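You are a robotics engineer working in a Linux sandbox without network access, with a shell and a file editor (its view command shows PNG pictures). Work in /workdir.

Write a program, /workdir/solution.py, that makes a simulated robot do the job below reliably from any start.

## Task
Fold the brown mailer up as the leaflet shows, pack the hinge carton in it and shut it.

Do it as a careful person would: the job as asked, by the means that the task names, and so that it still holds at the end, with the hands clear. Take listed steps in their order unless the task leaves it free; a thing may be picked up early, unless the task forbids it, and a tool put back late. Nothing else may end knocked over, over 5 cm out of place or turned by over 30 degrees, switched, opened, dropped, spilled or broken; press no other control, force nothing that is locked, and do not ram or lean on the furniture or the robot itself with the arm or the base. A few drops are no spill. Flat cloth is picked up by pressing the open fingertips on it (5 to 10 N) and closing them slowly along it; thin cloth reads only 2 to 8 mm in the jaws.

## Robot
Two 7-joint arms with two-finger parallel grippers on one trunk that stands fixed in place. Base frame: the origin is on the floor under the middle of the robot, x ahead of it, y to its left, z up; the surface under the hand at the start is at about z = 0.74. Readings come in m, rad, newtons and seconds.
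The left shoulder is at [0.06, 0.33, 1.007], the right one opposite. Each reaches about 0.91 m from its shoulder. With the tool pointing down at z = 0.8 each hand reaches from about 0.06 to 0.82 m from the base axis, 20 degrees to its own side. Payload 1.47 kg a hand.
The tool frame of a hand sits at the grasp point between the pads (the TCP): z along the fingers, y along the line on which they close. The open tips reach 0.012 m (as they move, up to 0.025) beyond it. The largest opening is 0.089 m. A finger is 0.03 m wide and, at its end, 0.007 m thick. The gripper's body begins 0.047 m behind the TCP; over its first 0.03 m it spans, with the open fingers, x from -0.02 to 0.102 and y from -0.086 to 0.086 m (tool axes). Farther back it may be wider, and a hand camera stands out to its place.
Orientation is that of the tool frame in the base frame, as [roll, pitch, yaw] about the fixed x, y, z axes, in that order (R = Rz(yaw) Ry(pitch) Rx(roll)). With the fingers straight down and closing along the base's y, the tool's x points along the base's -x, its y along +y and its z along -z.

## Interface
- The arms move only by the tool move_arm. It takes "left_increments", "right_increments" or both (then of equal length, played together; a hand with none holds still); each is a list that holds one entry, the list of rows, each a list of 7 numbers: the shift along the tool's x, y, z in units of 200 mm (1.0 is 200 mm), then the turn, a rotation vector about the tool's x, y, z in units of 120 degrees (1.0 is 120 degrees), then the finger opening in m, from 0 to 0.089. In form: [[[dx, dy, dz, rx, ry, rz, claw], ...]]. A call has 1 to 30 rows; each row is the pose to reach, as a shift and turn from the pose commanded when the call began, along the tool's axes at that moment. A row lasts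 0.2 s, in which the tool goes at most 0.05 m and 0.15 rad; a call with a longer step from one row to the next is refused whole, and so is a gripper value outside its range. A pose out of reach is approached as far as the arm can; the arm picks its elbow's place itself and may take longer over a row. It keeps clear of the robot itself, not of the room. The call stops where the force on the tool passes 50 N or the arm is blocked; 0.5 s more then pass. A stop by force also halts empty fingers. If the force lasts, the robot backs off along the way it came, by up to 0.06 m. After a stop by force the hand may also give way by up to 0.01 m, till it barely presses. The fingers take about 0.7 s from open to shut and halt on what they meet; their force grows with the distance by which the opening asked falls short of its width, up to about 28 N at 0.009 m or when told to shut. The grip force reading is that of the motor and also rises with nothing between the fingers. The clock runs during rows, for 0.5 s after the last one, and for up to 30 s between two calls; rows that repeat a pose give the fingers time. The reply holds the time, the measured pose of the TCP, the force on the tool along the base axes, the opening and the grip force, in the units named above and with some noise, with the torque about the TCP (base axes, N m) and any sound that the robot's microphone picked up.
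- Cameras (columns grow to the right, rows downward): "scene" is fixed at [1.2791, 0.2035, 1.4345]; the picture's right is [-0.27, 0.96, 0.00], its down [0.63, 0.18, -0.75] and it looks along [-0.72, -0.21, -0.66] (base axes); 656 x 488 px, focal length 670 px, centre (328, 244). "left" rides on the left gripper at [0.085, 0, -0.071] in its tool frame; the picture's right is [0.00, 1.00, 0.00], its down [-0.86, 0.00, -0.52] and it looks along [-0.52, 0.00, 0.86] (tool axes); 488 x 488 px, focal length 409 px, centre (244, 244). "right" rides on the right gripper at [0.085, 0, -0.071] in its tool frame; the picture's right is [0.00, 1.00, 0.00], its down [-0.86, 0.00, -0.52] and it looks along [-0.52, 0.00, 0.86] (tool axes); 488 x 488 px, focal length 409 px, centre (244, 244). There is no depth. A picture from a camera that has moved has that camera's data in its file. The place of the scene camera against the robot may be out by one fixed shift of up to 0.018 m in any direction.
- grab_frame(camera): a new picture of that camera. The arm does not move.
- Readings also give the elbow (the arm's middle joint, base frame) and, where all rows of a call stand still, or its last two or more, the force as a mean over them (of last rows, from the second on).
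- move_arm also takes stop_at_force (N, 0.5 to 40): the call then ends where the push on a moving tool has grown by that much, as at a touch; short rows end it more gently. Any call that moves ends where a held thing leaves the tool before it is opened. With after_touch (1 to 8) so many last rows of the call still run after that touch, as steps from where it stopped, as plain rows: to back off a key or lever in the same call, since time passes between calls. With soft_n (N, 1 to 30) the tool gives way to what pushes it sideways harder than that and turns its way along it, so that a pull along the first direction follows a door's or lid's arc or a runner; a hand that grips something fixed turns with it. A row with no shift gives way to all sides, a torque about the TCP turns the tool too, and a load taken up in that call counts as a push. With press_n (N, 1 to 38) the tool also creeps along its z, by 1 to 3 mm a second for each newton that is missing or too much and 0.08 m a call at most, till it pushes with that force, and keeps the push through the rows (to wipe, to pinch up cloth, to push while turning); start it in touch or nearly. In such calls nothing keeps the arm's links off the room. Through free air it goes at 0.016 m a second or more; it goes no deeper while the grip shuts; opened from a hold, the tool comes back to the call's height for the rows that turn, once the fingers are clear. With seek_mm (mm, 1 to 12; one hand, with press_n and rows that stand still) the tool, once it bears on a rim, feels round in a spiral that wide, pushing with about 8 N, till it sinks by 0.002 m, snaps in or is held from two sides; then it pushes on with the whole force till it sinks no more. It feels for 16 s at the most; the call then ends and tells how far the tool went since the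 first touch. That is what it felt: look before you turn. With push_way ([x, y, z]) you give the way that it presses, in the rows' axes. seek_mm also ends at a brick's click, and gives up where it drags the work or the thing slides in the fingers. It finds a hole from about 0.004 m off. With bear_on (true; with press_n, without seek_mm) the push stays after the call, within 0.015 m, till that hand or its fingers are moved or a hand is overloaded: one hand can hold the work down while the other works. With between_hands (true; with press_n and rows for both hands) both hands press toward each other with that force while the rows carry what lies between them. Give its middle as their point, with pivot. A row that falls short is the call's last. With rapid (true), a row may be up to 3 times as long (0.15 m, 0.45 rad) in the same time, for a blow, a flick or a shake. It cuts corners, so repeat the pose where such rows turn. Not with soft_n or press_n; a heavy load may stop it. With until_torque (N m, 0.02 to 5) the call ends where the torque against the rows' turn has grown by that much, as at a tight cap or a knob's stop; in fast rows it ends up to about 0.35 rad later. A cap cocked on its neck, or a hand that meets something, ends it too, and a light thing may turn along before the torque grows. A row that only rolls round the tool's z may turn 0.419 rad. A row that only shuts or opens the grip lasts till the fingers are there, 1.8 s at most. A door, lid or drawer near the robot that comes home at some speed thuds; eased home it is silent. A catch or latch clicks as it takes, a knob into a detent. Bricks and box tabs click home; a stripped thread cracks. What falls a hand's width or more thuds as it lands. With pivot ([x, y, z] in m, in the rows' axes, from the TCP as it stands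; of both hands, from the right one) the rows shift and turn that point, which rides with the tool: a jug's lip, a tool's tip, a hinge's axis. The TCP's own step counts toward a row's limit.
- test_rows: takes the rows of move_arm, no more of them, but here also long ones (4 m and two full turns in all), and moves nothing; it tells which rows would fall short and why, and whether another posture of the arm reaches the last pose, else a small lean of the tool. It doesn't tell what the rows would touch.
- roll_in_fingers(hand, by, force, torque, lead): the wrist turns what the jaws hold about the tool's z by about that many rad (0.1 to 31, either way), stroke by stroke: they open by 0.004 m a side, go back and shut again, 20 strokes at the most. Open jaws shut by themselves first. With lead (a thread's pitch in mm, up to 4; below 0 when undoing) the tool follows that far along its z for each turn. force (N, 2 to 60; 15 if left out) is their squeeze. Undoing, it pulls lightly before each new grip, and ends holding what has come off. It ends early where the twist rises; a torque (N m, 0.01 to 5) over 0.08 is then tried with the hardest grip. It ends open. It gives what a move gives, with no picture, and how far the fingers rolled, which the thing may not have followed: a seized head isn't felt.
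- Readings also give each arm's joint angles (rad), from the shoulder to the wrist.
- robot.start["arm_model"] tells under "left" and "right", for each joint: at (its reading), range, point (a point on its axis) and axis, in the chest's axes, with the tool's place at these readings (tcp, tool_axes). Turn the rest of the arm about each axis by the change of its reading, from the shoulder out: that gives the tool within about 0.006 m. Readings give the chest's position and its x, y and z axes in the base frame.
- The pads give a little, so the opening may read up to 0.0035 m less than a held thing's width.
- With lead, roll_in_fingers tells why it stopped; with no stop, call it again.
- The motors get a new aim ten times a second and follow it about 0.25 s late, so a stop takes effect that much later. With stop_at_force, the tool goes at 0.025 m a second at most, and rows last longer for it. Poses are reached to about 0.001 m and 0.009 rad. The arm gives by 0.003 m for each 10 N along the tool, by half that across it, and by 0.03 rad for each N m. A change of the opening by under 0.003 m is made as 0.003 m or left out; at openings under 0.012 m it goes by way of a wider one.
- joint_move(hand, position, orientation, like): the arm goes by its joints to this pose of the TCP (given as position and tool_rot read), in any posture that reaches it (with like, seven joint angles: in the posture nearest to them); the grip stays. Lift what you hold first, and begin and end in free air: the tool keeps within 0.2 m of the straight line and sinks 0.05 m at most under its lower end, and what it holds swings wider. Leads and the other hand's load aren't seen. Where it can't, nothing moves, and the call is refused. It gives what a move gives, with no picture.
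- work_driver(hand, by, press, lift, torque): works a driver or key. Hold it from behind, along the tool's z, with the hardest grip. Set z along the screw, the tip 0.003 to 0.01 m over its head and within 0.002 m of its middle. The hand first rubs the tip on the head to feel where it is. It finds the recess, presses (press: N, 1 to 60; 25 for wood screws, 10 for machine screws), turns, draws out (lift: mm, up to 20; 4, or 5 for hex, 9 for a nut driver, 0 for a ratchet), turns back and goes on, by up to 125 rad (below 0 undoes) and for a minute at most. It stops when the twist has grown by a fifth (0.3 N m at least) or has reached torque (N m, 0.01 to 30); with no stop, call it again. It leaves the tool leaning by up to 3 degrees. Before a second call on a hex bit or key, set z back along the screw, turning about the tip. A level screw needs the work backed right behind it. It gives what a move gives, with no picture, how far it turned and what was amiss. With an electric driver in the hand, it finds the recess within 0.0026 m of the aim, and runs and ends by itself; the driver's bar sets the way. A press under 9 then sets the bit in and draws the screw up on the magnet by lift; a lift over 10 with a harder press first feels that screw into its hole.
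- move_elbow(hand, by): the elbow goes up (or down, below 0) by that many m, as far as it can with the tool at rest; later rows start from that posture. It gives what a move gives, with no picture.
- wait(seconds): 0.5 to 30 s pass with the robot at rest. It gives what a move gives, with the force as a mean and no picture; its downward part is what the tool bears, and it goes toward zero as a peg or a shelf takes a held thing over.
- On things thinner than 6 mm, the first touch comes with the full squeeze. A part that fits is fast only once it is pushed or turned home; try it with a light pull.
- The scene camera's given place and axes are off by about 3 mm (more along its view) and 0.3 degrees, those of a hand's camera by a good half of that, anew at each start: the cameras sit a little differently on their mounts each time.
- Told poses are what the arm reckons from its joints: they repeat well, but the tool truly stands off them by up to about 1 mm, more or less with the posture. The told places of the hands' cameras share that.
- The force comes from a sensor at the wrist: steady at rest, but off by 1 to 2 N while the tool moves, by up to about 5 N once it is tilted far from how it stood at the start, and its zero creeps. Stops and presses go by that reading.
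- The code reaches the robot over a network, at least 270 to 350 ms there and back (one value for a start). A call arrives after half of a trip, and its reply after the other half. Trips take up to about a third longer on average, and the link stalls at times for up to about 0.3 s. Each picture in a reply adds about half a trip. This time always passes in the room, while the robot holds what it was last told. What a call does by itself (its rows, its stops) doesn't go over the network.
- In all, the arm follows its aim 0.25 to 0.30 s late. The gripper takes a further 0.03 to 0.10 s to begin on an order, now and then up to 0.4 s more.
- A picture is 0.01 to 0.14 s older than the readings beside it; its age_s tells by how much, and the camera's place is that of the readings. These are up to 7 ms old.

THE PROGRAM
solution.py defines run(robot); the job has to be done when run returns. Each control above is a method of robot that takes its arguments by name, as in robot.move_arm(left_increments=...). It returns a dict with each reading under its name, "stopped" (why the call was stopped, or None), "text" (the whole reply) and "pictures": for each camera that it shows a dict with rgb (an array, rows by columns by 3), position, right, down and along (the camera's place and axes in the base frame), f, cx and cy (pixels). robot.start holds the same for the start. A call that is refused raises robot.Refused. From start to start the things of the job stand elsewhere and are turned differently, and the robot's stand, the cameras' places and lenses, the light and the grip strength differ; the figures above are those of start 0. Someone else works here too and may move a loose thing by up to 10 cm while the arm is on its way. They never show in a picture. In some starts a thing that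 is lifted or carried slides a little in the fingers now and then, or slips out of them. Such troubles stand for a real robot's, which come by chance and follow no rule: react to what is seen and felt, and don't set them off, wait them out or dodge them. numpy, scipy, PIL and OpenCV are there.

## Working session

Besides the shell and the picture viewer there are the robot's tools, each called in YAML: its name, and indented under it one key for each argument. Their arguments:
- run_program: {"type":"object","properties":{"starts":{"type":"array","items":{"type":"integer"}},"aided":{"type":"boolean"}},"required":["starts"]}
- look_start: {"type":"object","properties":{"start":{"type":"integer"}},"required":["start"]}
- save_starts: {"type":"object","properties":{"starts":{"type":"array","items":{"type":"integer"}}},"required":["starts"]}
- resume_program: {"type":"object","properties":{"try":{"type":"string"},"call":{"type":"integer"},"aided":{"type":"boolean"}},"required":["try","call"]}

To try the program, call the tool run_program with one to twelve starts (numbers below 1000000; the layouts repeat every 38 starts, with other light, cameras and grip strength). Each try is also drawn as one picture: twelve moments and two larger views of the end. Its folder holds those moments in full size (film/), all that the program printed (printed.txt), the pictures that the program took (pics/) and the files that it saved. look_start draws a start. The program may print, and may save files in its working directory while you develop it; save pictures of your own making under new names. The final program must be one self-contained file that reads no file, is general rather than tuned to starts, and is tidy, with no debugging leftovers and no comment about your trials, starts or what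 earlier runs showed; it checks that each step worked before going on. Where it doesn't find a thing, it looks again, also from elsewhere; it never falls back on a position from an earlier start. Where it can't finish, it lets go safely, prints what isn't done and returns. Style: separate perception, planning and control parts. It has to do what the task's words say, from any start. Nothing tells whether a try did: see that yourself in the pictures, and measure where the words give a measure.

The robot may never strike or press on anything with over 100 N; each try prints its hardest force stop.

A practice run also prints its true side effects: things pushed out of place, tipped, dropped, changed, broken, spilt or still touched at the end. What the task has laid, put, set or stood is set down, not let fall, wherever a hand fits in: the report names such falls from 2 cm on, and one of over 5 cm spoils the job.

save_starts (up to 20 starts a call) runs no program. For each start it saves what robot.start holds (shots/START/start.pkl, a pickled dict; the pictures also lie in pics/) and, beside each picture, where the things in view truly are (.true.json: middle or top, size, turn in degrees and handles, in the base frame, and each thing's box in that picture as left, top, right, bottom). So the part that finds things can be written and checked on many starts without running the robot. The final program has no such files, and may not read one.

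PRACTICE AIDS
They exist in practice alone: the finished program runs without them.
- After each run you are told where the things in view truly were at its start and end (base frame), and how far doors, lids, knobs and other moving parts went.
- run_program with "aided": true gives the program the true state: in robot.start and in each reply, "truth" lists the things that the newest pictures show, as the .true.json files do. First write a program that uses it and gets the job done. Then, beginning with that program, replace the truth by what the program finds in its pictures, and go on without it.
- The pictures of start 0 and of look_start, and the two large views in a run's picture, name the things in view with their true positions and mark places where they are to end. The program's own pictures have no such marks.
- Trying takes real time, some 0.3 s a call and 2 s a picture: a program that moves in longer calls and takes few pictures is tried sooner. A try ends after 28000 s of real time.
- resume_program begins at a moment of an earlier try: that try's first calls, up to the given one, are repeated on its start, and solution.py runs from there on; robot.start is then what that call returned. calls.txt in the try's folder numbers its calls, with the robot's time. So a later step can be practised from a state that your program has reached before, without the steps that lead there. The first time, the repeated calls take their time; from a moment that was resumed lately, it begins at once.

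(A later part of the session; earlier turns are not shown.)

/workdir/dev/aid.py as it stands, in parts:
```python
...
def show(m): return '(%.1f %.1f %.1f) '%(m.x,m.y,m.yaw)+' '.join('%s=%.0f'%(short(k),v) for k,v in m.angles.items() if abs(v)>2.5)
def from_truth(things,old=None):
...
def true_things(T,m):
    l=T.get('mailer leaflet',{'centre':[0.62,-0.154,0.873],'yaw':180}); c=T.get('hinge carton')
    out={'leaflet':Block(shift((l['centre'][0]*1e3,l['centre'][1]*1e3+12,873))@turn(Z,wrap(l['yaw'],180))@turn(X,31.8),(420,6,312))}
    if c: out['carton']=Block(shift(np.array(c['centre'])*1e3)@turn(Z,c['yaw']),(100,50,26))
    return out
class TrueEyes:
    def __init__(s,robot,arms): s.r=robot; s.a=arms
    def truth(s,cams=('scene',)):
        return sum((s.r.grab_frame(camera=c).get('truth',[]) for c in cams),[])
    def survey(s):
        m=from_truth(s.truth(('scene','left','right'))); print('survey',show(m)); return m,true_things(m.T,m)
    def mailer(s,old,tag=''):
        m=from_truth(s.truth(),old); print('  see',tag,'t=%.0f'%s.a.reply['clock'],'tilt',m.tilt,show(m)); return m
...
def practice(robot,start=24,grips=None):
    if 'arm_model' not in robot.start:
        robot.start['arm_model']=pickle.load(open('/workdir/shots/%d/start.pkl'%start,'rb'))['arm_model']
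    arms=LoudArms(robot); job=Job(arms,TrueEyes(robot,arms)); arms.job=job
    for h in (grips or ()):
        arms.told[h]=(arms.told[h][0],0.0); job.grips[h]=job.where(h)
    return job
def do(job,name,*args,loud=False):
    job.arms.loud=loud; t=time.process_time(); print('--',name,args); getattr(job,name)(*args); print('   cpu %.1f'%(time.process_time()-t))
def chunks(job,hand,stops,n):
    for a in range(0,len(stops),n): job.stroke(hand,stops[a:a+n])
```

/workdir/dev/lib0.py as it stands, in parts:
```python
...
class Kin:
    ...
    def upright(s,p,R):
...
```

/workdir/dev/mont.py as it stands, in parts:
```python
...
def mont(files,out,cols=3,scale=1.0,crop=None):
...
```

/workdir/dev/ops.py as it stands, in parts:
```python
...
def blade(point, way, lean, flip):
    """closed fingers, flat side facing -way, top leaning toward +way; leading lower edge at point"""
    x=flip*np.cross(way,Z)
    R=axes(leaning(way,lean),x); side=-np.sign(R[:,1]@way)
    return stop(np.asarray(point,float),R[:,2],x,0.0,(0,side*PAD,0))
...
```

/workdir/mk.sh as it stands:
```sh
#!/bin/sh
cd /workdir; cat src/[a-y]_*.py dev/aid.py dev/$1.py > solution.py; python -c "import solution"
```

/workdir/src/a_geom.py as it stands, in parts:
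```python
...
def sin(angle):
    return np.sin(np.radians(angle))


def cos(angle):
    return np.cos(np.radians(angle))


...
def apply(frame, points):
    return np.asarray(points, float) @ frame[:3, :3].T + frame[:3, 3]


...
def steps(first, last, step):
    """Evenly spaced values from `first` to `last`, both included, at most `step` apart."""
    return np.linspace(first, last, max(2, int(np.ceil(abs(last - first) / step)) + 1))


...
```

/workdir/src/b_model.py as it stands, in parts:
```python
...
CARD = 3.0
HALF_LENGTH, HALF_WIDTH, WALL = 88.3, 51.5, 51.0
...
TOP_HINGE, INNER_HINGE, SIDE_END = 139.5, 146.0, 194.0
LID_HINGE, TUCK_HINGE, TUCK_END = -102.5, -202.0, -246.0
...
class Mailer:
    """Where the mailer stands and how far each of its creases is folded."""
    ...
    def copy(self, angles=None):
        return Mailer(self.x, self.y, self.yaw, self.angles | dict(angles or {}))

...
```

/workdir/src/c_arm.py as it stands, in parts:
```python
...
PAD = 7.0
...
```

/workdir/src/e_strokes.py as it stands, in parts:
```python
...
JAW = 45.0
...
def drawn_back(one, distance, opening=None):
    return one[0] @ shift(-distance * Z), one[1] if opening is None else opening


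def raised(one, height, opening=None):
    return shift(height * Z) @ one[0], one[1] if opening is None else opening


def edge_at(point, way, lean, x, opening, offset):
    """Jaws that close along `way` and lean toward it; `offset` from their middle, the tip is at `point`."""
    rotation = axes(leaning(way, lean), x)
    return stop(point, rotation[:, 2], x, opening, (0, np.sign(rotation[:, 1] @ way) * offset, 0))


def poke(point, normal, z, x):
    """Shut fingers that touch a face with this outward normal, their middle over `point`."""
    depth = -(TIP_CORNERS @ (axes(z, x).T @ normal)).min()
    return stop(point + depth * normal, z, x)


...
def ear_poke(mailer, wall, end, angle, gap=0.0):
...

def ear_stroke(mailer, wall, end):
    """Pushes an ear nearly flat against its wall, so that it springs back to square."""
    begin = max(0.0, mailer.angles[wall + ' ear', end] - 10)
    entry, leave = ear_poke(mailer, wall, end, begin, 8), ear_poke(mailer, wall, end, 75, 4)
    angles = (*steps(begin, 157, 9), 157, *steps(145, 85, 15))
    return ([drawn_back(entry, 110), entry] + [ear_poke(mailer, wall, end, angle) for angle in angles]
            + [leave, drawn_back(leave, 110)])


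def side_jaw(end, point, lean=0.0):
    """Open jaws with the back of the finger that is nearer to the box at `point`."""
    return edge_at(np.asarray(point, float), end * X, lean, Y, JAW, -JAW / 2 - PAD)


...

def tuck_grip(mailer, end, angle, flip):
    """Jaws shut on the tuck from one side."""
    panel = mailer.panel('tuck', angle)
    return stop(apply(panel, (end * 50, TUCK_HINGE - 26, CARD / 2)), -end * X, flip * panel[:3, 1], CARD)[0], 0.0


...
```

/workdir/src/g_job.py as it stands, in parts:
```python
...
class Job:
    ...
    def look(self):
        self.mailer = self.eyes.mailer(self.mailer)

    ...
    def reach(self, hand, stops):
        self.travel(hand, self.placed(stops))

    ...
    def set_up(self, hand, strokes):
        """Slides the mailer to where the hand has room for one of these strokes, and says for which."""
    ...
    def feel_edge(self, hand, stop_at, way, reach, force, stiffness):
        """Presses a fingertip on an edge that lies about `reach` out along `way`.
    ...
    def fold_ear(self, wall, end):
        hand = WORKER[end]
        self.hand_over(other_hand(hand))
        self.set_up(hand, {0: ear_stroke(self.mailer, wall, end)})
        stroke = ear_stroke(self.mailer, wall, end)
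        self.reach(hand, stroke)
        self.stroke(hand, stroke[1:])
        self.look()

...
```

View /workdir/runs/027_start24/film.png

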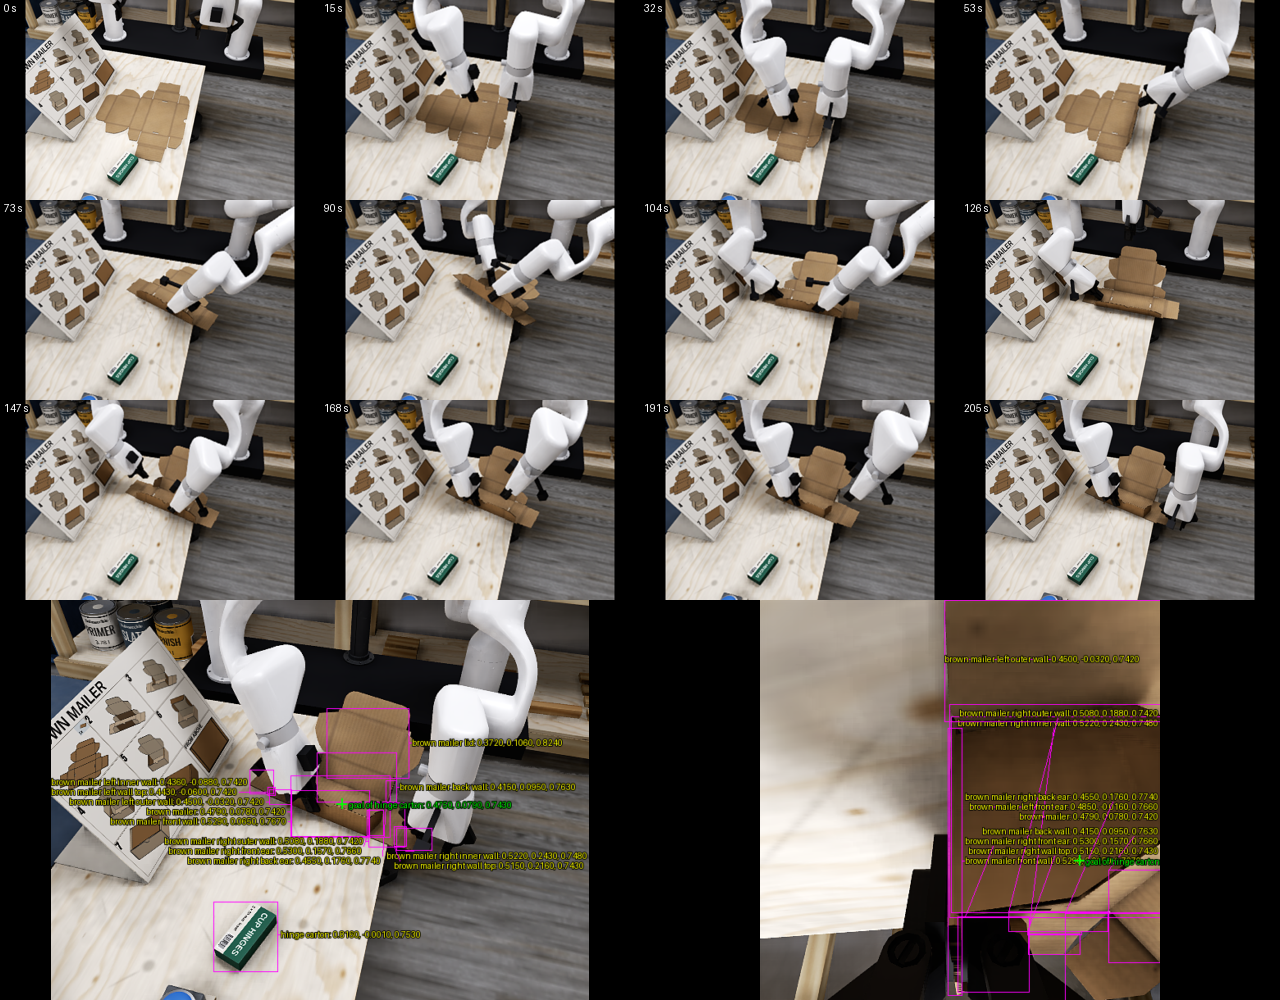

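```bash
cd /workdir && ls runs/027_start24/film runs/027_start24/pics | head -60; cat dev/mont.py
```

```text
runs/027_start24/film:
00_0s.png
01_15s.png
02_32s.png
03_53s.png
04_73s.png
05_90s.png
06_104s.png
07_126s.png
08_147s.png
09_168s.png
10_191s.png
11_205s.png

runs/027_start24/pics:
000_left.json
000_left.png
000_right.json
000_right.png
000_scene.json
000_scene.png
001_scene.json
001_scene.png
002_left.json
002_left.png
003_right.json
003_right.png
027_scene.json
027_scene.png
038_scene.json
038_scene.png
049_scene.json
049_scene.png
051_scene.json
051_scene.png
065_scene.json
065_scene.png
071_scene.json
071_scene.png
076_scene.json
076_scene.png
081_scene.json
081_scene.png
092_scene.json
092_scene.png
097_scene.json
097_scene.png
import sys
from PIL import Image, ImageDraw
def mont(files,out,cols=3,scale=1.0,crop=None):
    ims=[Image.open(f).convert('RGB') for f in files]
    if crop: ims=[i.crop(crop) for i in ims]
    ims=[i.resize((int(i.width*scale),int(i.height*scale)),Image.LANCZOS) for i in ims]
    w=max(i.width for i in ims);h=max(i.height for i in ims)
    W=Image.new('RGB',(w*min(cols,len(ims)),h*((len(ims)+cols-1)//cols)))
    for k,i in enumerate(ims):
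        d=ImageDraw.Draw(i); d.rectangle((0,0,120,11),fill=(0,0,0)); d.text((2,0),files[k].split('/')[-1][:-4],fill=(255,255,0))
        W.paste(i,(w*(k%cols),h*(k//cols)))
    W.save(out)
if __name__=='__main__':
    mont(sys.argv[3:],'/workdir/pics/m.png',int(sys.argv[1]),float(sys.argv[2]))
```

```bash
cd /workdir && python -c "
import sys; sys.path.insert(0,'dev')
from mont import mont
mont(['runs/027_start24/film/10_191s.png','runs/027_start24/film/11_205s.png'],'pics/m.png',2,2.5,(300,150,560,380))"
```

```text
(no output)
```

View /workdir/pics/m.png

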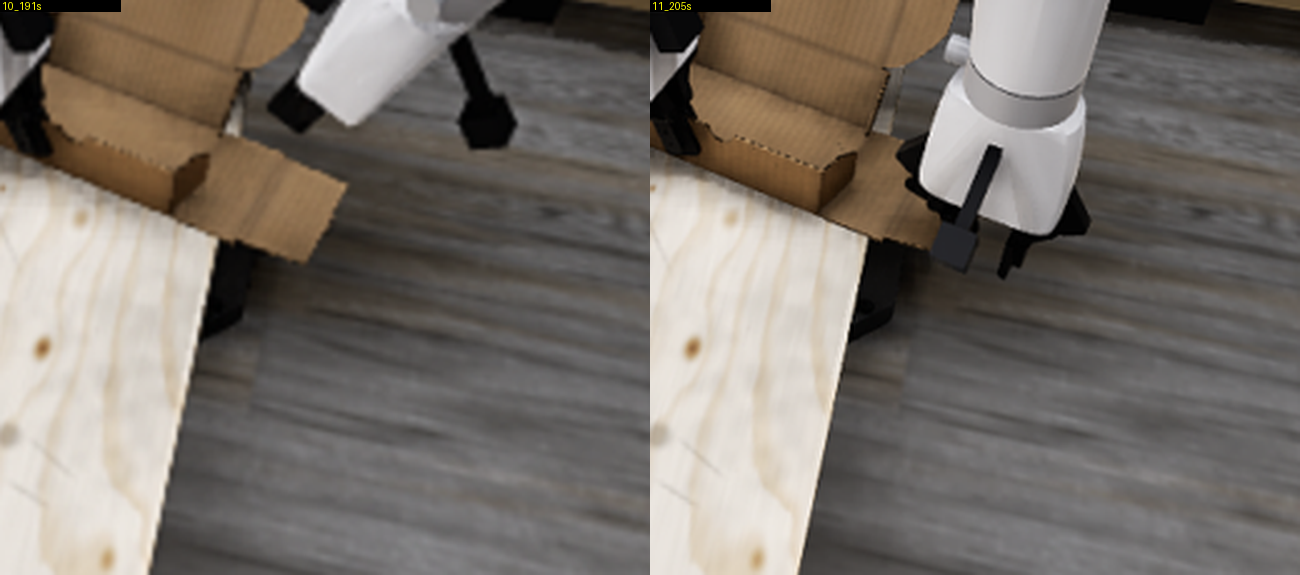

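```bash
cd /workdir && cat > dev/e12.py <<'EOF'
def run(robot):
    j=practice(robot,24,['right'])
    for t in j.mailer.T.values():
        if 'right' in t['name']: print(t)
EOF
./mk.sh e12
```

```text
(no output)
```

resume_program:
  try: "027_start24"
  call: 84
  aided: true

```text
start 24: the program ran to its end; ended at 206 s after 3 calls; force stops 0; side effects: rb box front is still touched; rb box right inner is still touched; picture: runs/028_start24/film.png
truly, at the start (base frame, m): brown mailer middle [0.566, 0.059, 0.741], turned -179.0 degrees; hinge carton middle [0.816, -0.001, 0.753], turned -17.0 degrees; brown mailer inside top [0.567, 0.055, 0.743], turned -179.0 degrees; mailer leaflet middle [0.55, -0.304, 0.873], turned 180.0 degrees; brown mailer right front ear middle [0.457, 0.132, 0.741], turned to -0.0 degrees (shut 90.0, open 0.0); brown mailer right wall top middle [0.424, 0.056, 0.741], turned to -0.0 degrees (shut 90.0, open 0.0); brown mailer right inner wall middle [0.396, 0.055, 0.741], turned to 0.0 degrees (shut 90.0, open 0.0); brown mailer right outer wall middle [0.452, 0.057, 0.741], turned to -0.0 degrees (shut 90.0, open 0.0); brown mailer front wall middle [0.565, 0.136, 0.741], turned to 0.0 degrees (shut 90.0, open 0.0); brown mailer right lid wing middle [0.475, -0.096, 0.741], turned to 0.0 degrees (shut 90.0, open 0.0); brown mailer tuck flap middle [0.572, -0.165, 0.741], turned to -0.0 degrees (shut 90.0, open 0.0); brown mailer right back ear middle [0.461, -0.019, 0.741], turned to 0.0 degrees (shut 90.0, open 0.0); brown mailer lid middle [0.57, -0.093, 0.741], turned to -0.0 degrees (shut 90.0, open 0.0); brown mailer back wall middle [0.568, -0.018, 0.741], turned to -0.0 degrees (shut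 90.0, open 0.0); brown mailer left front ear middle [0.672, 0.138, 0.741], turned to -0.0 degrees (shut 90.0, open 0.0); brown mailer left lid wing middle [0.665, -0.092, 0.741], turned to 0.0 degrees (shut 90.0, open 0.0)
truly, at the end (base frame, m): brown mailer middle [0.479, 0.078, 0.742], turned 75.0 degrees; hinge carton middle [0.816, -0.001, 0.753], turned -17.0 degrees; brown mailer inside top [0.475, 0.079, 0.743], turned 75.0 degrees; brown mailer front wall middle [0.529, 0.065, 0.767], turned to 89.7 degrees (shut 90.0, open 0.0); brown mailer right inner wall middle [0.522, 0.243, 0.748], turned to 2.9 degrees (shut 90.0, open 0.0); brown mailer left front ear middle [0.485, -0.017, 0.766], turned to 77.2 degrees (shut 90.0, open 0.0); brown mailer right wall top middle [0.515, 0.216, 0.744], turned to 3.1 degrees (shut 90.0, open 0.0); brown mailer right outer wall middle [0.507, 0.188, 0.743], turned to 2.6 degrees (shut 90.0, open 0.0); brown mailer left outer wall middle [0.45, -0.033, 0.742], turned to 0.1 degrees (shut 90.0, open 0.0); brown mailer right front ear middle [0.53, 0.157, 0.766], turned to 78.1 degrees (shut 90.0, open 0.0); brown mailer left wall top middle [0.443, -0.061, 0.742], turned to 0.8 degrees (shut 90.0, open 0.0); brown mailer back wall middle [0.415, 0.094, 0.763], turned to 54.9 degrees (shut 90.0, open 0.0); brown mailer right back ear middle [0.455, 0.176, 0.774], turned to 80.0 degrees (shut 90.0, open 0.0); brown mailer left inner wall middle [0.436, -0.088, 0.742], turned to 0.0 degrees (shut 90.0, open 0.0); brown mailer lid middle [0.373, 0.105, 0.824], turned to 0.3 degrees (shut 90.0, open 0.0); brown mailer left lid wing middle [0.349, 0.013, 0.825], turned to 0.6 degrees (shut 90.0, open 0.0)
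truly, parts that move: brown mailer right front ear turns from 90 (shut) to 0 (open) degrees: -0 at the start, -0.7 to 78.2 on the way, 78.1 at the end; brown mailer right wall top turns from 90 (shut) to 0 (open) degrees: -0 at the start, -0 to 3.1 on the way, 3.1 at the end; brown mailer right inner wall turns from 90 (shut) to 0 (open) degrees: 0 at the start, 0 to 2.9 on the way, 2.9 at the end; brown mailer right outer wall turns from 90 (shut) to 0 (open) degrees: -0 at the start, -0 to 2.6 on the way, 2.6 at the end; brown mailer front wall turns from 90 (shut) to 0 (open) degrees: 0 at the start, 0 to 131.1 on the way, 89.7 at the end; brown mailer right lid wing turns from 90 (shut) to 0 (open) degrees: 0 at the start, 0 to 0.2 on the way, 0.2 at the end; brown mailer tuck flap turns from 90 (shut) to 0 (open) degrees: -0 at the start, -0 to 1.8 on the way, 1.5 at the end; brown mailer right back ear turns from 90 (shut) to 0 (open) degrees: 0 at the start, -1.2 to 80 on the way, 80 at the end
survey (479.0 78.0 -105.0) front=90 back=55 fe+=77 be+=78 fe-=78 be-=80 o-=3 t-=3 i-=3
{'name': 'brown mailer right inner wall', 'centre': [0.522, 0.243, 0.748], 'handles': [[0.526, 0.259, 0.751]], 'moves': 'turns', 'axis': [0.97, -0.25, 0.0], 'pivot': [0.515, 0.219, 0.744], 'now': 2.9, 'shut_open': [90.0, 0.0]}
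{'name': 'brown mailer right wall top', 'centre': [0.515, 0.216, 0.744], 'moves': 'turns', 'axis': [0.97, -0.25, 0.0], 'pivot': [0.514, 0.212, 0.744], 'now': 3.1, 'shut_open': [90.0, 0.0]}
{'name': 'brown mailer right outer wall', 'centre': [0.507, 0.188, 0.743], 'moves': 'turns', 'axis': [0.97, -0.25, 0.0], 'pivot': [0.501, 0.163, 0.741], 'now': 2.6, 'shut_open': [90.0, 0.0]}
{'name': 'brown mailer right front ear', 'centre': [0.53, 0.157, 0.766], 'handles': [[0.515, 0.164, 0.762]], 'moves': 'turns', 'axis': [0.01, 0.0, 1.0], 'pivot': [0.55, 0.147, 0.768], 'now': 78.1, 'shut_open': [90.0, 0.0]}
{'name': 'brown mailer right back ear', 'centre': [0.455, 0.176, 0.774], 'handles': [[0.472, 0.174, 0.78]], 'moves': 'turns', 'axis': [0.56, -0.15, -0.82], 'pivot': [0.436, 0.177, 0.763], 'now': 80.0, 'shut_open': [90.0, 0.0]}
```

```bash
cd /workdir && ls runs/028_start24/pics; python dev/mont.py 2 1.5 $(ls runs/028_start24/pics/*left.png | tail -1) $(ls runs/028_start24/pics/*right.png | tail -1)
```

```text
113_scene.json
113_scene.png
114_left.json
114_left.png
115_right.json
115_right.png
```

View /workdir/pics/m.png

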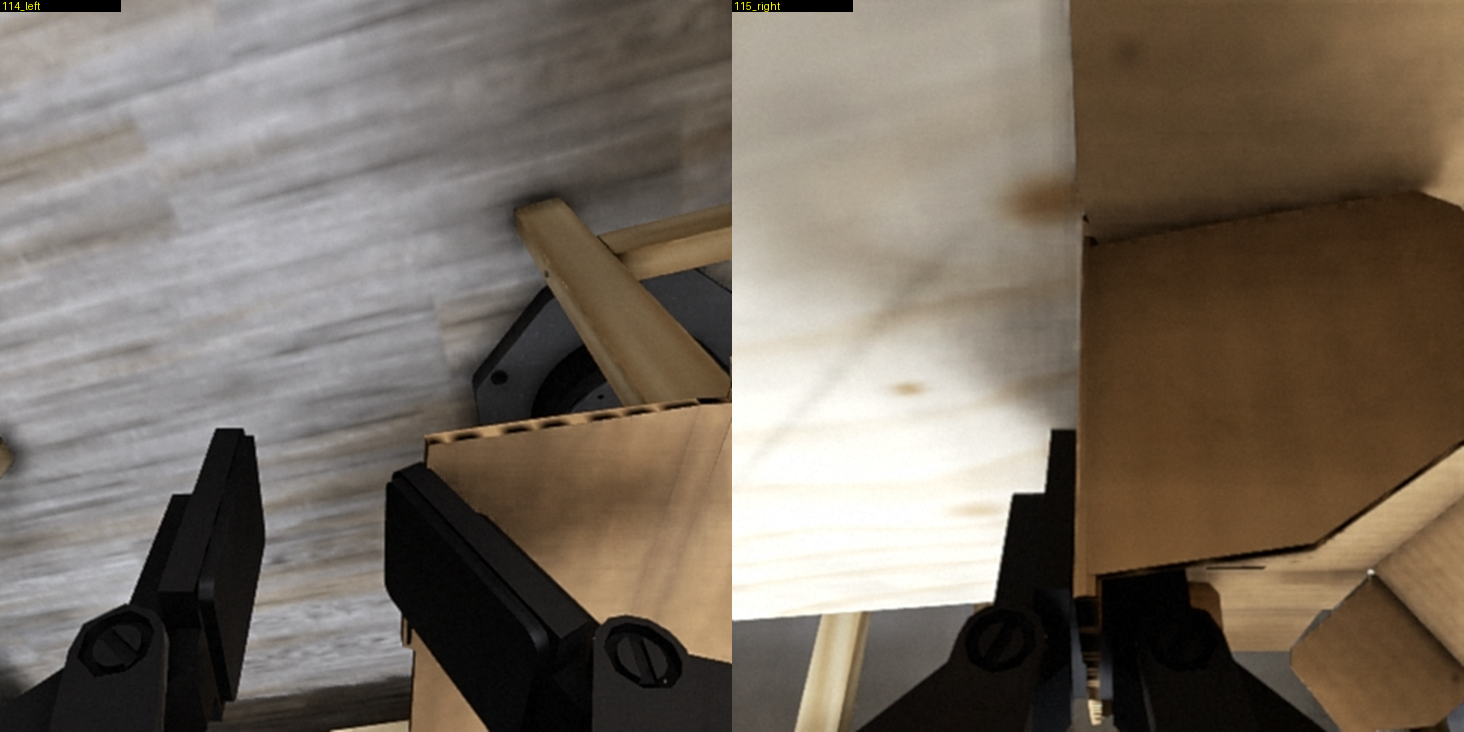

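```bash
cd /workdir
python - <<'EOF'
import re
p='src/e_strokes.py'; s=open(p).read()
a=s.index('def side_jaw'); b=s.index('def tuck_grip')
s=s[:a]+'''def side_blade(end, place, out, up, lean=0.0):
    return edge_at(np.array([end * out, place, up]), end * X, lean, Y, 0.0, -PAD)


def side_lift(end, root=HALF_LENGTH):
    """Slips under the raised edge of a side and pushes the outer wall upright."""
    stroke = [side_blade(end, 25, root + out, up, 20) for out, up in ((122, 30), (116, 8), (108, 8))]
    for angle in steps(6.5, 98, 4):
        radius = np.interp(angle, [6, 15, 25], [102, 97, 94])
        stroke.append(side_blade(end, 25, root + radius * cos(angle), radius * sin(angle),
                                 np.interp(angle, [6, 20, 85, 98], [24, 42, 42, 35])))
    return stroke


def side_roll(end, root=HALF_LENGTH):
    """Rolls the inner wall over and down with one finger while the other comes to back the outer wall."""
    stroke, way = [], end * X
    for roll, share in [(roll, 0) for roll in steps(28, 92, 8)] + [(92, share) for share in (0.3, 0.5, 0.7, 0.85)] \\
            + [(roll, 1) for roll in steps(92, 180, 6)]:
        angles = {('outer', end): 90, ('top', end): roll / 2, ('inner', end): roll / 2}
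        panel = Mailer(0, 0, 0, angles).panel(('inner', end))
        lean = np.interp(roll, [20, 90, 135, 180], [35, 20, 10, 0])
        point = apply(panel, (end * (INNER_HINGE + np.interp(roll, [20, 90, 140], [38, 32, 33])),
                              np.interp(roll, [20, 90], [25, 0]), 0))
        if roll < 90 + lean:
            point = point + PAD * (cos(lean) * way - sin(lean) * Z)
        opening = share * min(JAW, (HALF_LENGTH + CARD / 2 - point @ way) / cos(lean) + 3 * (roll < 120))
        stroke.append(edge_at(point + (root - HALF_LENGTH) * way, way, lean, Y, opening, -opening / 2))
    return stroke


'''+s[b:]
s=s.replace('''    angles = (*steps(begin, 157, 9), 157, *steps(145, 85, 15))
    return ([drawn_back(entry, 110), entry] + [ear_poke(mailer, wall, end, angle) for angle in angles]
            + [leave, drawn_back(leave, 110)])''','''    there = [ear_poke(mailer, wall, end, angle) for angle in (*steps(begin, top, 8), top)]
    back = [ear_poke(mailer, wall, end, angle) for angle in steps(145, 85, 15)]
    return [drawn_back(entry, 110), entry] + there, back + [leave, drawn_back(leave, 110)]''').replace('def ear_stroke(mailer, wall, end):','def ear_stroke(mailer, wall, end, top=162):')
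open(p,'w').write(s)
p='src/g_job.py'; s=open(p).read()
s=s.replace('''        self.set_up(hand, {0: ear_stroke(self.mailer, wall, end)})
        stroke = ear_stroke(self.mailer, wall, end)
        self.reach(hand, stroke)
        self.stroke(hand, stroke[1:])
''','''        there, back = ear_stroke(self.mailer, wall, end)
        self.set_up(hand, {0: there + back})
        self.reach(hand, there + back)
        self.stroke(hand, there[1:])
        self.stroke(hand, back)
''')
open(p,'w').write(s)
EOF
cat > dev/e12.py <<'EOF'
def run(robot):
    j=practice(robot,24,['left'])
    for e in (1,-1):
        for w in ('back','front'): do(j,'fold_ear',w,e,loud=1)
    end=-1; hand='left'; blade=functools.partial(side_blade,end,25)
    whole=[blade(SIDE_END+12,90)]+side_lift(end)+side_roll(end)
    j.set_up(hand,{0:whole}); j.reach(hand,whole)
    edge,give=j.feel_edge(hand,blade,end*X,SIDE_END,6,0.9); print('edge',edge,give)
    L=SIDE_END-HALF_LENGTH; root=edge-L
    st=[blade(root+(L-give)*cos(a),(L-give)*sin(a)-1) for a in steps(0,40,1.5)]
    chunks(j,hand,st,7)
    j.stroke(hand,[blade(root+L*cos(a)+g,L*sin(a)) for a,g in ((35,3),(25,8),(15,16))])
    j.look()
EOF
./mk.sh e12
```

```text
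(no output)
```

resume_program:
  try: "027_start24"
  call: 54
  aided: true

```text
start 24: the program crashed; ended at 215 s after 34 calls; force stops 0; side effects: rb box front is still touched; rb box right inner is still touched; picture: runs/029_start24/film.png
truly, at the start (base frame, m): brown mailer middle [0.566, 0.059, 0.741], turned -179.0 degrees; hinge carton middle [0.816, -0.001, 0.753], turned -17.0 degrees; brown mailer inside top [0.567, 0.055, 0.743], turned -179.0 degrees; mailer leaflet middle [0.55, -0.304, 0.873], turned 180.0 degrees; brown mailer right front ear middle [0.457, 0.132, 0.741], turned to -0.0 degrees (shut 90.0, open 0.0); brown mailer right wall top middle [0.424, 0.056, 0.741], turned to -0.0 degrees (shut 90.0, open 0.0); brown mailer right inner wall middle [0.396, 0.055, 0.741], turned to 0.0 degrees (shut 90.0, open 0.0); brown mailer right outer wall middle [0.452, 0.057, 0.741], turned to -0.0 degrees (shut 90.0, open 0.0); brown mailer front wall middle [0.565, 0.136, 0.741], turned to 0.0 degrees (shut 90.0, open 0.0); brown mailer right lid wing middle [0.475, -0.096, 0.741], turned to 0.0 degrees (shut 90.0, open 0.0); brown mailer tuck flap middle [0.572, -0.165, 0.741], turned to -0.0 degrees (shut 90.0, open 0.0); brown mailer right back ear middle [0.461, -0.019, 0.741], turned to 0.0 degrees (shut 90.0, open 0.0); brown mailer lid middle [0.57, -0.093, 0.741], turned to -0.0 degrees (shut 90.0, open 0.0); brown mailer back wall middle [0.568, -0.018, 0.741], turned to -0.0 degrees (shut 90.0, open 0.0); brown mailer left front ear middle [0.672, 0.138, 0.741], turned to -0.0 degrees (shut 90.0, open 0.0); brown mailer left lid wing middle [0.665, -0.092, 0.741], turned to 0.0 degrees (shut 90.0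, open 0.0)
truly, at the end (base frame, m): brown mailer middle [0.479, 0.229, 0.741], turned 75.0 degrees; hinge carton middle [0.816, -0.001, 0.753], turned -17.0 degrees; brown mailer inside top [0.475, 0.23, 0.743], turned 75.0 degrees; brown mailer right inner wall middle [0.523, 0.394, 0.737], turned to -0.0 degrees (shut 90.0, open 0.0); brown mailer front wall middle [0.529, 0.216, 0.767], turned to 89.2 degrees (shut 90.0, open 0.0); brown mailer right wall top middle [0.516, 0.367, 0.739], turned to -0.0 degrees (shut 90.0, open 0.0); brown mailer left front ear middle [0.485, 0.137, 0.767], turned to 83.2 degrees (shut 90.0, open 0.0); brown mailer right outer wall middle [0.508, 0.34, 0.74], turned to -1.8 degrees (shut 90.0, open 0.0); brown mailer right front ear middle [0.53, 0.306, 0.765], turned to 84.6 degrees (shut 90.0, open 0.0); brown mailer left outer wall middle [0.45, 0.119, 0.742], turned to 0.0 degrees (shut 90.0, open 0.0); brown mailer left back ear middle [0.411, 0.158, 0.774], turned to 84.5 degrees (shut 90.0, open 0.0); brown mailer right back ear middle [0.455, 0.325, 0.773], turned to 85.8 degrees (shut 90.0, open 0.0); brown mailer left wall top middle [0.443, 0.091, 0.743], turned to 0.8 degrees (shut 90.0, open 0.0); brown mailer back wall middle [0.415, 0.247, 0.762], turned to 54.4 degrees (shut 90.0, open 0.0); brown mailer left inner wall middle [0.435, 0.064, 0.743], turned to 0.0 degrees (shut 90.0, open 0.0); brown mailer right lid wing middle [0.396, 0.351, 0.823], turned to 0.2 degrees (shut 90.0, open 0.0)
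truly, parts that move: brown mailer right front ear turns from 90 (shut) to 0 (open) degrees: -0 at the start, -0.7 to 161.2 on the way, 84.6 at the end; brown mailer right wall top turns from 90 (shut) to 0 (open) degrees: -0 at the start, -0 to -0 on the way, -0 at the end; brown mailer right inner wall turns from 90 (shut) to 0 (open) degrees: 0 at the start, 0 to 0 on the way, -0 at the end; brown mailer right outer wall turns from 90 (shut) to 0 (open) degrees: -0 at the start, -1.8 to 1.2 on the way, -1.8 at the end; brown mailer front wall turns from 90 (shut) to 0 (open) degrees: 0 at the start, 0 to 131.1 on the way, 89.2 at the end; brown mailer right lid wing turns from 90 (shut) to 0 (open) degrees: 0 at the start, 0 to 0.2 on the way, 0.2 at the end; brown mailer tuck flap turns from 90 (shut) to 0 (open) degrees: -0 at the start, -0 to 1.8 on the way, 1.5 at the end; brown mailer right back ear turns from 90 (shut) to 0 (open) degrees: 0 at the start, -1.2 to 163.6 on the way, 85.8 at the end
1
  see  t=143 tilt 0 (480.0 229.0 -105.0) front=90 back=61
   153 r[ 55.2 -51.7  29.4] F[0.7 0.8 0.4] g0.0 box [-1.  -0.3] 0 t0 back=56 be+=162
   156 r[170.9  -4.9 118.6] F[ 0.5  0.1 -0.2] g0.0 box [0. 0.] 0 t0 be+=85
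  see  t=156 tilt 0 (480.0 229.0 -105.0) front=90 back=55 be+=85
   cpu 0.4
-- fold_ear ('front', 1)
   164 r[58.5 26.9 25.2] F[ 0.5 -0.6  0. ] g0.0 box [0. 0.] 0 t0 fe+=161
   167 r[155.6  26.3 125.4] F[ 0.1  0.1 -0.1] g0.0 box [0. 0.] 0 t0 fe+=83
  see  t=167 tilt 0 (480.0 229.0 -105.0) front=90 back=55 fe+=83 be+=84
   cpu 0.2
-- fold_ear ('back', -1)
   168 r[155.1  26.3 124.5] F[ 0.4  0.6 -0.3] g23.9 box [0. 0.] 0 t0 
   174 r[30.4 51.8 17.6] F[-0.2  0.6  0. ] g2.9 box [0. 0.] 0 t0 
   176 l[-80.2  51.6 126.7] F[-0.1 -0.2  0.2] g20.0 box [0. 0.] 0 t0 
   177 l[-80.4  51.6 126.9] F[-0.2 -0.1  0.2] g0.0 box [0. 0.] 0 t0 
   185 l[-54.  -55.5  28.6] F[-0.3  0.6  0.5] g0.0 box [ 0.3 -1. ] 0 t1 be-=164
   188 l[-170.7   -8.7  119.8] F[-0.1 -0.   0.5] g0.0 box [ 0.3 -1. ] 0 t1 be-=86
  see  t=188 tilt 1 (479.0 229.0 -105.0) front=89 back=54 fe+=83 be+=84 be-=86
   cpu 0.2
-- fold_ear ('front', -1)
   197 l[-58.8  26.1  24.7] F[-0.6 -0.6  0.4] g0.0 box [-0.3  1. ] 0 t1 fe-=161
   201 l[-155.9   27.8  124.2] F[0.  0.  0.4] g0.0 box [0. 0.] 0 t1 fe-=85
  see  t=201 tilt 1 (479.0 229.0 -105.0) front=89 back=54 fe+=83 be+=84 fe-=85 be-=86
   cpu 0.1
   206 l[-213.4   25.    -0.7] F[-0.1  0.2  0.1] g0.0 box [0. 0.] 0 t1 
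   208 l[-194.4   24.8   -0.5] F[0.1 0.1 0.1] g0.0 box [0. 0.] 0 t1 
   209 l[-189.3   24.7   -0.4] F[-0.1  0.2  0.2] g0.0 box [0. 0.] 0 t1 
   210 l[-184.5   25.3   -0.6] F[-0.3  0.1  0.2] g0.0 box [0. 0.] 0 t1 
   212 l[-179.2   24.7   -0.6] F[-0.1  0.2  0.3] g0.0 box [0. 0.] 0 t1 o-=-2
   213 l[-174.3   24.8   -0.4] F[-0.1  0.1  0.2] g0.0 box [0. 0.] 0 t1 
   214 l[-169.7   25.1   -0.4] F[-0.1  0.1  0.1] g0.0 box [0. 0.] 0 t1 
Traceback (most recent call last):
  File "solution.py", line 990, in run
    edge,give=j.feel_edge(hand,blade,end*X,SIDE_END,6,0.9); print('edge',edge,give)
              ~~~~~~~~~~~^^^^^^^^^^^^^^^^^^^^^^^^^^^^^^^^^
  File "solution.py", line 826, in feel_edge
    raise Trouble('the edge of the card is not where it was seen')
<run_path>.Trouble: the edge of the card is not where it was seen
```

```bash
cd /workdir && python - <<'EOF'
p='dev/aid.py'; s=open(p).read()
s=s.replace('''m=from_truth(s.truth(('scene','left','right'))); print('survey',show(m)); return m,true_things(m.T,m)''','''m=from_truth(s.truth(('scene','left','right'))); print('survey',show(m)); return m,true_things(from_truth(first_truth(s.n)).T|m.T,m)''')
s=s.replace("def __init__(s,robot,arms): s.r=robot; s.a=arms","def __init__(s,robot,arms,n): s.r=robot; s.a=arms; s.n=n")
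s=s.replace("TrueEyes(robot,arms))","TrueEyes(robot,arms,start))")
s=s.replace("class TrueEyes:","""def first_truth(n):
    th=[]
    for c in ('scene','left','right'):
        d=json.load(open(f'/workdir/shots/{n%38}/pics/000_{c}.true.json')); th+=d if isinstance(d,list) else d.get('things',d)
    return th
class TrueEyes:""")
open(p,'w').write(s)
EOF
sed -i 's/top=162/top=172/' src/e_strokes.py && ./mk.sh e12
```

```text
(no output)
```

resume_program:
  try: "027_start24"
  call: 54
  aided: true

```text
start 24: the program ran to its end; ended at 219 s after 36 calls; force stops 0; side effects: rb box front is still touched; picture: runs/030_start24/film.png
truly, at the start (base frame, m): brown mailer middle [0.566, 0.059, 0.741], turned -179.0 degrees; hinge carton middle [0.816, -0.001, 0.753], turned -17.0 degrees; brown mailer inside top [0.567, 0.055, 0.743], turned -179.0 degrees; mailer leaflet middle [0.55, -0.304, 0.873], turned 180.0 degrees; brown mailer right front ear middle [0.457, 0.132, 0.741], turned to -0.0 degrees (shut 90.0, open 0.0); brown mailer right wall top middle [0.424, 0.056, 0.741], turned to -0.0 degrees (shut 90.0, open 0.0); brown mailer right inner wall middle [0.396, 0.055, 0.741], turned to 0.0 degrees (shut 90.0, open 0.0); brown mailer right outer wall middle [0.452, 0.057, 0.741], turned to -0.0 degrees (shut 90.0, open 0.0); brown mailer front wall middle [0.565, 0.136, 0.741], turned to 0.0 degrees (shut 90.0, open 0.0); brown mailer right lid wing middle [0.475, -0.096, 0.741], turned to 0.0 degrees (shut 90.0, open 0.0); brown mailer tuck flap middle [0.572, -0.165, 0.741], turned to -0.0 degrees (shut 90.0, open 0.0); brown mailer right back ear middle [0.461, -0.019, 0.741], turned to 0.0 degrees (shut 90.0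, open 0.0); brown mailer lid middle [0.57, -0.093, 0.741], turned to -0.0 degrees (shut 90.0, open 0.0); brown mailer back wall middle [0.568, -0.018, 0.741], turned to -0.0 degrees (shut 90.0, open 0.0); brown mailer left front ear middle [0.672, 0.138, 0.741], turned to -0.0 degrees (shut 90.0, open 0.0); brown mailer left lid wing middle [0.665, -0.092, 0.741], turned to 0.0 degrees (shut 90.0, open 0.0)
truly, at the end (base frame, m): brown mailer middle [0.44, 0.079, 0.742], turned 90.0 degrees; hinge carton middle [0.816, -0.001, 0.753], turned -17.0 degrees; brown mailer inside top [0.436, 0.079, 0.743], turned 90.0 degrees; brown mailer front wall middle [0.491, 0.079, 0.767], turned to 89.6 degrees (shut 90.0, open 0.0); brown mailer left front ear middle [0.469, -0.006, 0.766], turned to 89.1 degrees (shut 90.0, open 0.0); brown mailer right inner wall middle [0.44, 0.249, 0.751], turned to 0.1 degrees (shut 90.0, open 0.0); brown mailer right wall top middle [0.44, 0.221, 0.748], turned to -0.1 degrees (shut 90.0, open 0.0); brown mailer left outer wall middle [0.44, -0.035, 0.742], turned to 0.2 degrees (shut 90.0, open 0.0); brown mailer right outer wall middle [0.44, 0.193, 0.745], turned to 6.5 degrees (shut 90.0, open 0.0); brown mailer left back ear middle [0.388, -0.007, 0.774], turned to 87.2 degrees (shut 90.0, open 0.0); brown mailer left wall top middle [0.439, -0.064, 0.742], turned to 0.8 degrees (shut 90.0, open 0.0); brown mailer right front ear middle [0.469, 0.164, 0.766], turned to 89.9 degrees (shut 90.0, open 0.0); brown mailer back wall middle [0.371, 0.079, 0.76], turned to 47.0 degrees (shut 90.0, open 0.0); brown mailer left inner wall middle [0.439, -0.092, 0.742], turned to 0.0 degrees (shut 90.0, open 0.0); brown mailer right back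 ear middle [0.388, 0.164, 0.774], turned to 88.7 degrees (shut 90.0, open 0.0); brown mailer lid middle [0.319, 0.079, 0.815], turned to 0.3 degrees (shut 90.0, open 0.0)
truly, parts that move: brown mailer right front ear turns from 90 (shut) to 0 (open) degrees: -0 at the start, -0.6 to 171.5 on the way, 89.9 at the end; brown mailer right wall top turns from 90 (shut) to 0 (open) degrees: -0 at the start, -0.1 to 14.8 on the way, -0.1 at the end; brown mailer right inner wall turns from 90 (shut) to 0 (open) degrees: 0 at the start, 0 to 13.5 on the way, 0.1 at the end; brown mailer right outer wall turns from 90 (shut) to 0 (open) degrees: -0 at the start, -0 to 26.5 on the way, 6.5 at the end; brown mailer front wall turns from 90 (shut) to 0 (open) degrees: 0 at the start, 0 to 89.9 on the way, 89.6 at the end; brown mailer right lid wing turns from 90 (shut) to 0 (open) degrees: 0 at the start, 0 to 0.2 on the way, 0.2 at the end; brown mailer tuck flap turns from 90 (shut) to 0 (open) degrees: -0 at the start, -0 to -0 on the way, -0 at the end; brown mailer right back ear turns from 90 (shut) to 0 (open) degrees: 0 at the start, -1.2 to 168.6 on the way, 88.7 at the end
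survey (480.0 81.0 -105.0) front=90 back=62
-- fold_ear ('back', 1)
   149 r[ 53.  -56.2  26.3] F[0.4 0.9 0.6] g0.0 box [0. 0.] 0 t0 front=90 back=50 be+=166
   152 r[171.   -4.3 118.6] F[ 0.3  0.2 -0.2] g0.0 box [0. 0.] 0 t0 be+=87
  see  t=152 tilt 0 (480.0 80.0 -105.0) front=90 back=50 be+=87
   cpu 0.2
-- fold_ear ('front', 1)
   160 r[53.7 31.9 24. ] F[ 0.5 -0.3 -0.3] g0.0 box [-1.  -0.3] 0 t0 fe+=172
   163 r[156.3  26.4 124.8] F[ 0.2 -0.  -0.3] g0.0 box [-1.  -0.3] 0 t0 fe+=89
  see  t=163 tilt 0 (480.0 81.0 -105.0) front=90 back=51 fe+=89 be+=87
   cpu 0.1
-- fold_ear ('back', -1)
   165 r[156.7  26.7 124.1] F[ 0.1  0.1 -0.3] g23.9 box [0. 0.] 0 t0 
   170 r[29.6 51.7 18.1] F[-0.   0.8 -0.4] g2.9 box [1.  0.3] 0 t0 
   172 l[-79.3  51.6 126.2] F[-0.2 -0.1  0. ] g20.0 box [ 1.2 -0.7] 0 t0 
   176 r[27.5 19.1 18.3] F[0.4 0.2 0.5] g2.9 box [ 12.3 -38.1] 15 t0 
  see  t=176 tilt 0 (440.0 79.0 -90.0) front=90 back=51 fe+=89 be+=87
   178 l[-65.3 110.6 126.8] F[-0.1  0.   0. ] g0.0 box [0. 0.] 0 t0 
   186 l[-52.2 -61.3  24.4] F[-0.8  0.7  1. ] g0.0 box [ 1. -1.] 0 t1 back=44 be-=169
   189 l[-170.7  -11.   121. ] F[-0.2 -0.1  0.1] g0.0 box [0. 0.] 0 t0 be-=89
  see  t=189 tilt 0 (440.0 79.0 -90.0) front=89 back=46 fe+=89 be+=87 be-=89
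   cpu 2.1
-- fold_ear ('front', -1)
   197 l[-54.   31.6  25. ] F[-0.3 -0.7  0.5] g0.0 box [0. 0.] 0 t1 back=46 fe-=172
   200 l[-155.5   26.5  124.4] F[-0.  -0.1  0.2] g0.0 box [0. 0.] 0 t0 fe-=90
  see  t=200 tilt 0 (440.0 79.0 -90.0) front=90 back=46 fe+=89 be+=87 fe-=90 be-=89
   cpu 0.1
   205 l[-212.6   25.4   -0.7] F[-0.1  0.3  0.4] g0.0 box [0. 0.] 0 t0 
   206 l[-197.5   24.8   -1.2] F[-7.1 -0.1  0.4] g0.0 box [5. 1.] 0 t0 
   208 l[-197.6   24.6   -1.3] F[-5.3  0.5  0.3] g0.0 box [5. 0.] 0 t0 
edge 194.40000000000003 5.95555555555557
   210 l[-195.9   25.2   14. ] F[-5.4 -0.2  0.6] g0.0 box [4. 1.] 0 t0 o-=4 t-=6 i-=5
   212 l[-191.2   25.2   31.8] F[-4.  -0.2  0.8] g0.0 box [3. 0.] 0 t0 o-=10 t-=10 i-=9
   214 l[-183.3   24.9   48.2] F[-3.5  0.2  0.9] g0.0 box [2. 0.] 0 t0 o-=18 t-=13 i-=12
   217 l[-172.1   25.2   63.3] F[-3.5 -0.3  1.7] g0.0 box [2. 0.] 0 t0 o-=26
   218 l[-213.2   24.9   26.7] F[0.2 0.1 0.2] g0.0 box [0. 0.] 0 t0 o-=6 t-=-0 i-=0
  see  t=218 tilt 0 (440.0 79.0 -90.0) front=90 back=47 fe+=89 be+=87 fe-=90 be-=89 o-=6
```

```bash
cd /workdir && tail -2 runs/030_start24/calls.txt && cat > dev/e13.py <<'EOF'
def run(robot):
    j=practice(robot,24,['right']); m=j.mailer; j.arms.loud=True
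    def nudge(b,gap=0):
        P=m.copy({'back':b}).panel('lid'); up=-P[:3,1]; n=-P[:3,2]
        return poke(apply(P,(-100,LID_HINGE-45,0))+gap*n,n,-(-X*sin(60)+up*cos(60)),up)
    b=m.angles['back']
    st=[drawn_back(nudge(b,10),80),nudge(b,10)]+[nudge(a) for a in steps(b,100,5)]
    j.reach('left',st); j.stroke('left',st[1:])
    j.stroke('left',[nudge(a) for a in steps(100,55,8)]+[drawn_back(nudge(55),80)])
    end=-1; hand='left'
    lift=side_lift(end); roll=side_roll(end)
    j.reach(hand,[raised(lift[0],60)]+lift+roll)
    chunks(j,hand,lift,7); chunks(j,hand,roll,4)
    j.stroke(hand,[(roll[-1][0],0.0)]*4)
    for c in ('left','right','scene'): robot.grab_frame(camera=c)
    loose=roll[-1][0],24.0
    j.stroke(hand,[loose]*3+[raised(loose,110)]); j.look()
    for c in ('left','right'): robot.grab_frame(camera=c)
EOF
./mk.sh e13
```

```text
89 218.3 s move_arm
90 218.6 s grab_frame
```

resume_program:
  try: "030_start24"
  call: 90
  aided: true

```text
start 24: the program crashed; ended at 220 s after 3 calls; force stops 0; side effects: rb box front is still touched; picture: runs/031_start24/film.png
truly, at the start (base frame, m): brown mailer middle [0.566, 0.059, 0.741], turned -179.0 degrees; hinge carton middle [0.816, -0.001, 0.753], turned -17.0 degrees; brown mailer inside top [0.567, 0.055, 0.743], turned -179.0 degrees; mailer leaflet middle [0.55, -0.304, 0.873], turned 180.0 degrees; brown mailer right front ear middle [0.457, 0.132, 0.741], turned to -0.0 degrees (shut 90.0, open 0.0); brown mailer right wall top middle [0.424, 0.056, 0.741], turned to -0.0 degrees (shut 90.0, open 0.0); brown mailer right inner wall middle [0.396, 0.055, 0.741], turned to 0.0 degrees (shut 90.0, open 0.0); brown mailer right outer wall middle [0.452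, 0.057, 0.741], turned to -0.0 degrees (shut 90.0, open 0.0); brown mailer front wall middle [0.565, 0.136, 0.741], turned to 0.0 degrees (shut 90.0, open 0.0); brown mailer right lid wing middle [0.475, -0.096, 0.741], turned to 0.0 degrees (shut 90.0, open 0.0); brown mailer tuck flap middle [0.572, -0.165, 0.741], turned to -0.0 degrees (shut 90.0, open 0.0); brown mailer right back ear middle [0.461, -0.019, 0.741], turned to 0.0 degrees (shut 90.0, open 0.0); brown mailer lid middle [0.57, -0.093, 0.741], turned to -0.0 degrees (shut 90.0, open 0.0); brown mailer back wall middle [0.568, -0.018, 0.741], turned to -0.0 degrees (shut 90.0, open 0.0); brown mailer left front ear middle [0.672, 0.138, 0.741], turned to -0.0 degrees (shut 90.0, open 0.0); brown mailer left lid wing middle [0.665, -0.092, 0.741], turned to 0.0 degrees (shut 90.0, open 0.0)
truly, at the end (base frame, m): brown mailer middle [0.44, 0.079, 0.742], turned 90.0 degrees; hinge carton middle [0.816, -0.001, 0.753], turned -17.0 degrees; brown mailer inside top [0.436, 0.079, 0.743], turned 90.0 degrees; brown mailer front wall middle [0.491, 0.079, 0.767], turned to 89.6 degrees (shut 90.0, open 0.0); brown mailer left front ear middle [0.469, -0.007, 0.766], turned to 89.1 degrees (shut 90.0, open 0.0); brown mailer right inner wall middle [0.44, 0.249, 0.751], turned to 0.1 degrees (shut 90.0, open 0.0); brown mailer right wall top middle [0.44, 0.221, 0.748], turned to -0.1 degrees (shut 90.0, open 0.0); brown mailer left outer wall middle [0.44, -0.035, 0.742], turned to 0.2 degrees (shut 90.0, open 0.0); brown mailer right outer wall middle [0.44, 0.193, 0.745], turned to 6.5 degrees (shut 90.0, open 0.0); brown mailer left wall top middle [0.44, -0.064, 0.742], turned to 0.8 degrees (shut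 90.0, open 0.0); brown mailer right front ear middle [0.469, 0.164, 0.766], turned to 89.9 degrees (shut 90.0, open 0.0); brown mailer back wall middle [0.371, 0.079, 0.76], turned to 47.0 degrees (shut 90.0, open 0.0); brown mailer left inner wall middle [0.439, -0.092, 0.742], turned to 0.0 degrees (shut 90.0, open 0.0); brown mailer right back ear middle [0.388, 0.164, 0.774], turned to 88.7 degrees (shut 90.0, open 0.0); brown mailer lid middle [0.319, 0.079, 0.815], turned to 0.2 degrees (shut 90.0, open 0.0); brown mailer left lid wing middle [0.319, -0.016, 0.816], turned to 0.6 degrees (shut 90.0, open 0.0)
truly, parts that move: brown mailer right front ear turns from 90 (shut) to 0 (open) degrees: -0 at the start, -0.6 to 171.5 on the way, 89.9 at the end; brown mailer right wall top turns from 90 (shut) to 0 (open) degrees: -0 at the start, -0.1 to 14.8 on the way, -0.1 at the end; brown mailer right inner wall turns from 90 (shut) to 0 (open) degrees: 0 at the start, 0 to 13.5 on the way, 0.1 at the end; brown mailer right outer wall turns from 90 (shut) to 0 (open) degrees: -0 at the start, -0 to 26.5 on the way, 6.5 at the end; brown mailer front wall turns from 90 (shut) to 0 (open) degrees: 0 at the start, 0 to 89.9 on the way, 89.6 at the end; brown mailer right lid wing turns from 90 (shut) to 0 (open) degrees: 0 at the start, 0 to 0.2 on the way, 0.2 at the end; brown mailer tuck flap turns from 90 (shut) to 0 (open) degrees: -0 at the start, -0 to -0 on the way, -0 at the end; brown mailer right back ear turns from 90 (shut) to 0 (open) degrees: 0 at the start, -1.2 to 168.6 on the way, 88.7 at the end
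survey (440.0 79.0 -90.0) front=90 back=47 fe+=89 be+=87 fe-=90 be-=89 o-=6
Traceback (most recent call last):
  File "solution.py", line 995, in run
    j.reach('left',st); j.stroke('left',st[1:])
    ~~~~~~~^^^^^^^^^^^
  File "solution.py", line 742, in reach
    self.travel(hand, self.placed(stops))
    ~~~~~~~~~~~^^^^^^^^^^^^^^^^^^^^^^^^^^
  File "solution.py", line 734, in travel
    raise Trouble('the hand cannot get there')
<run_path>.Trouble: the hand cannot get there
```

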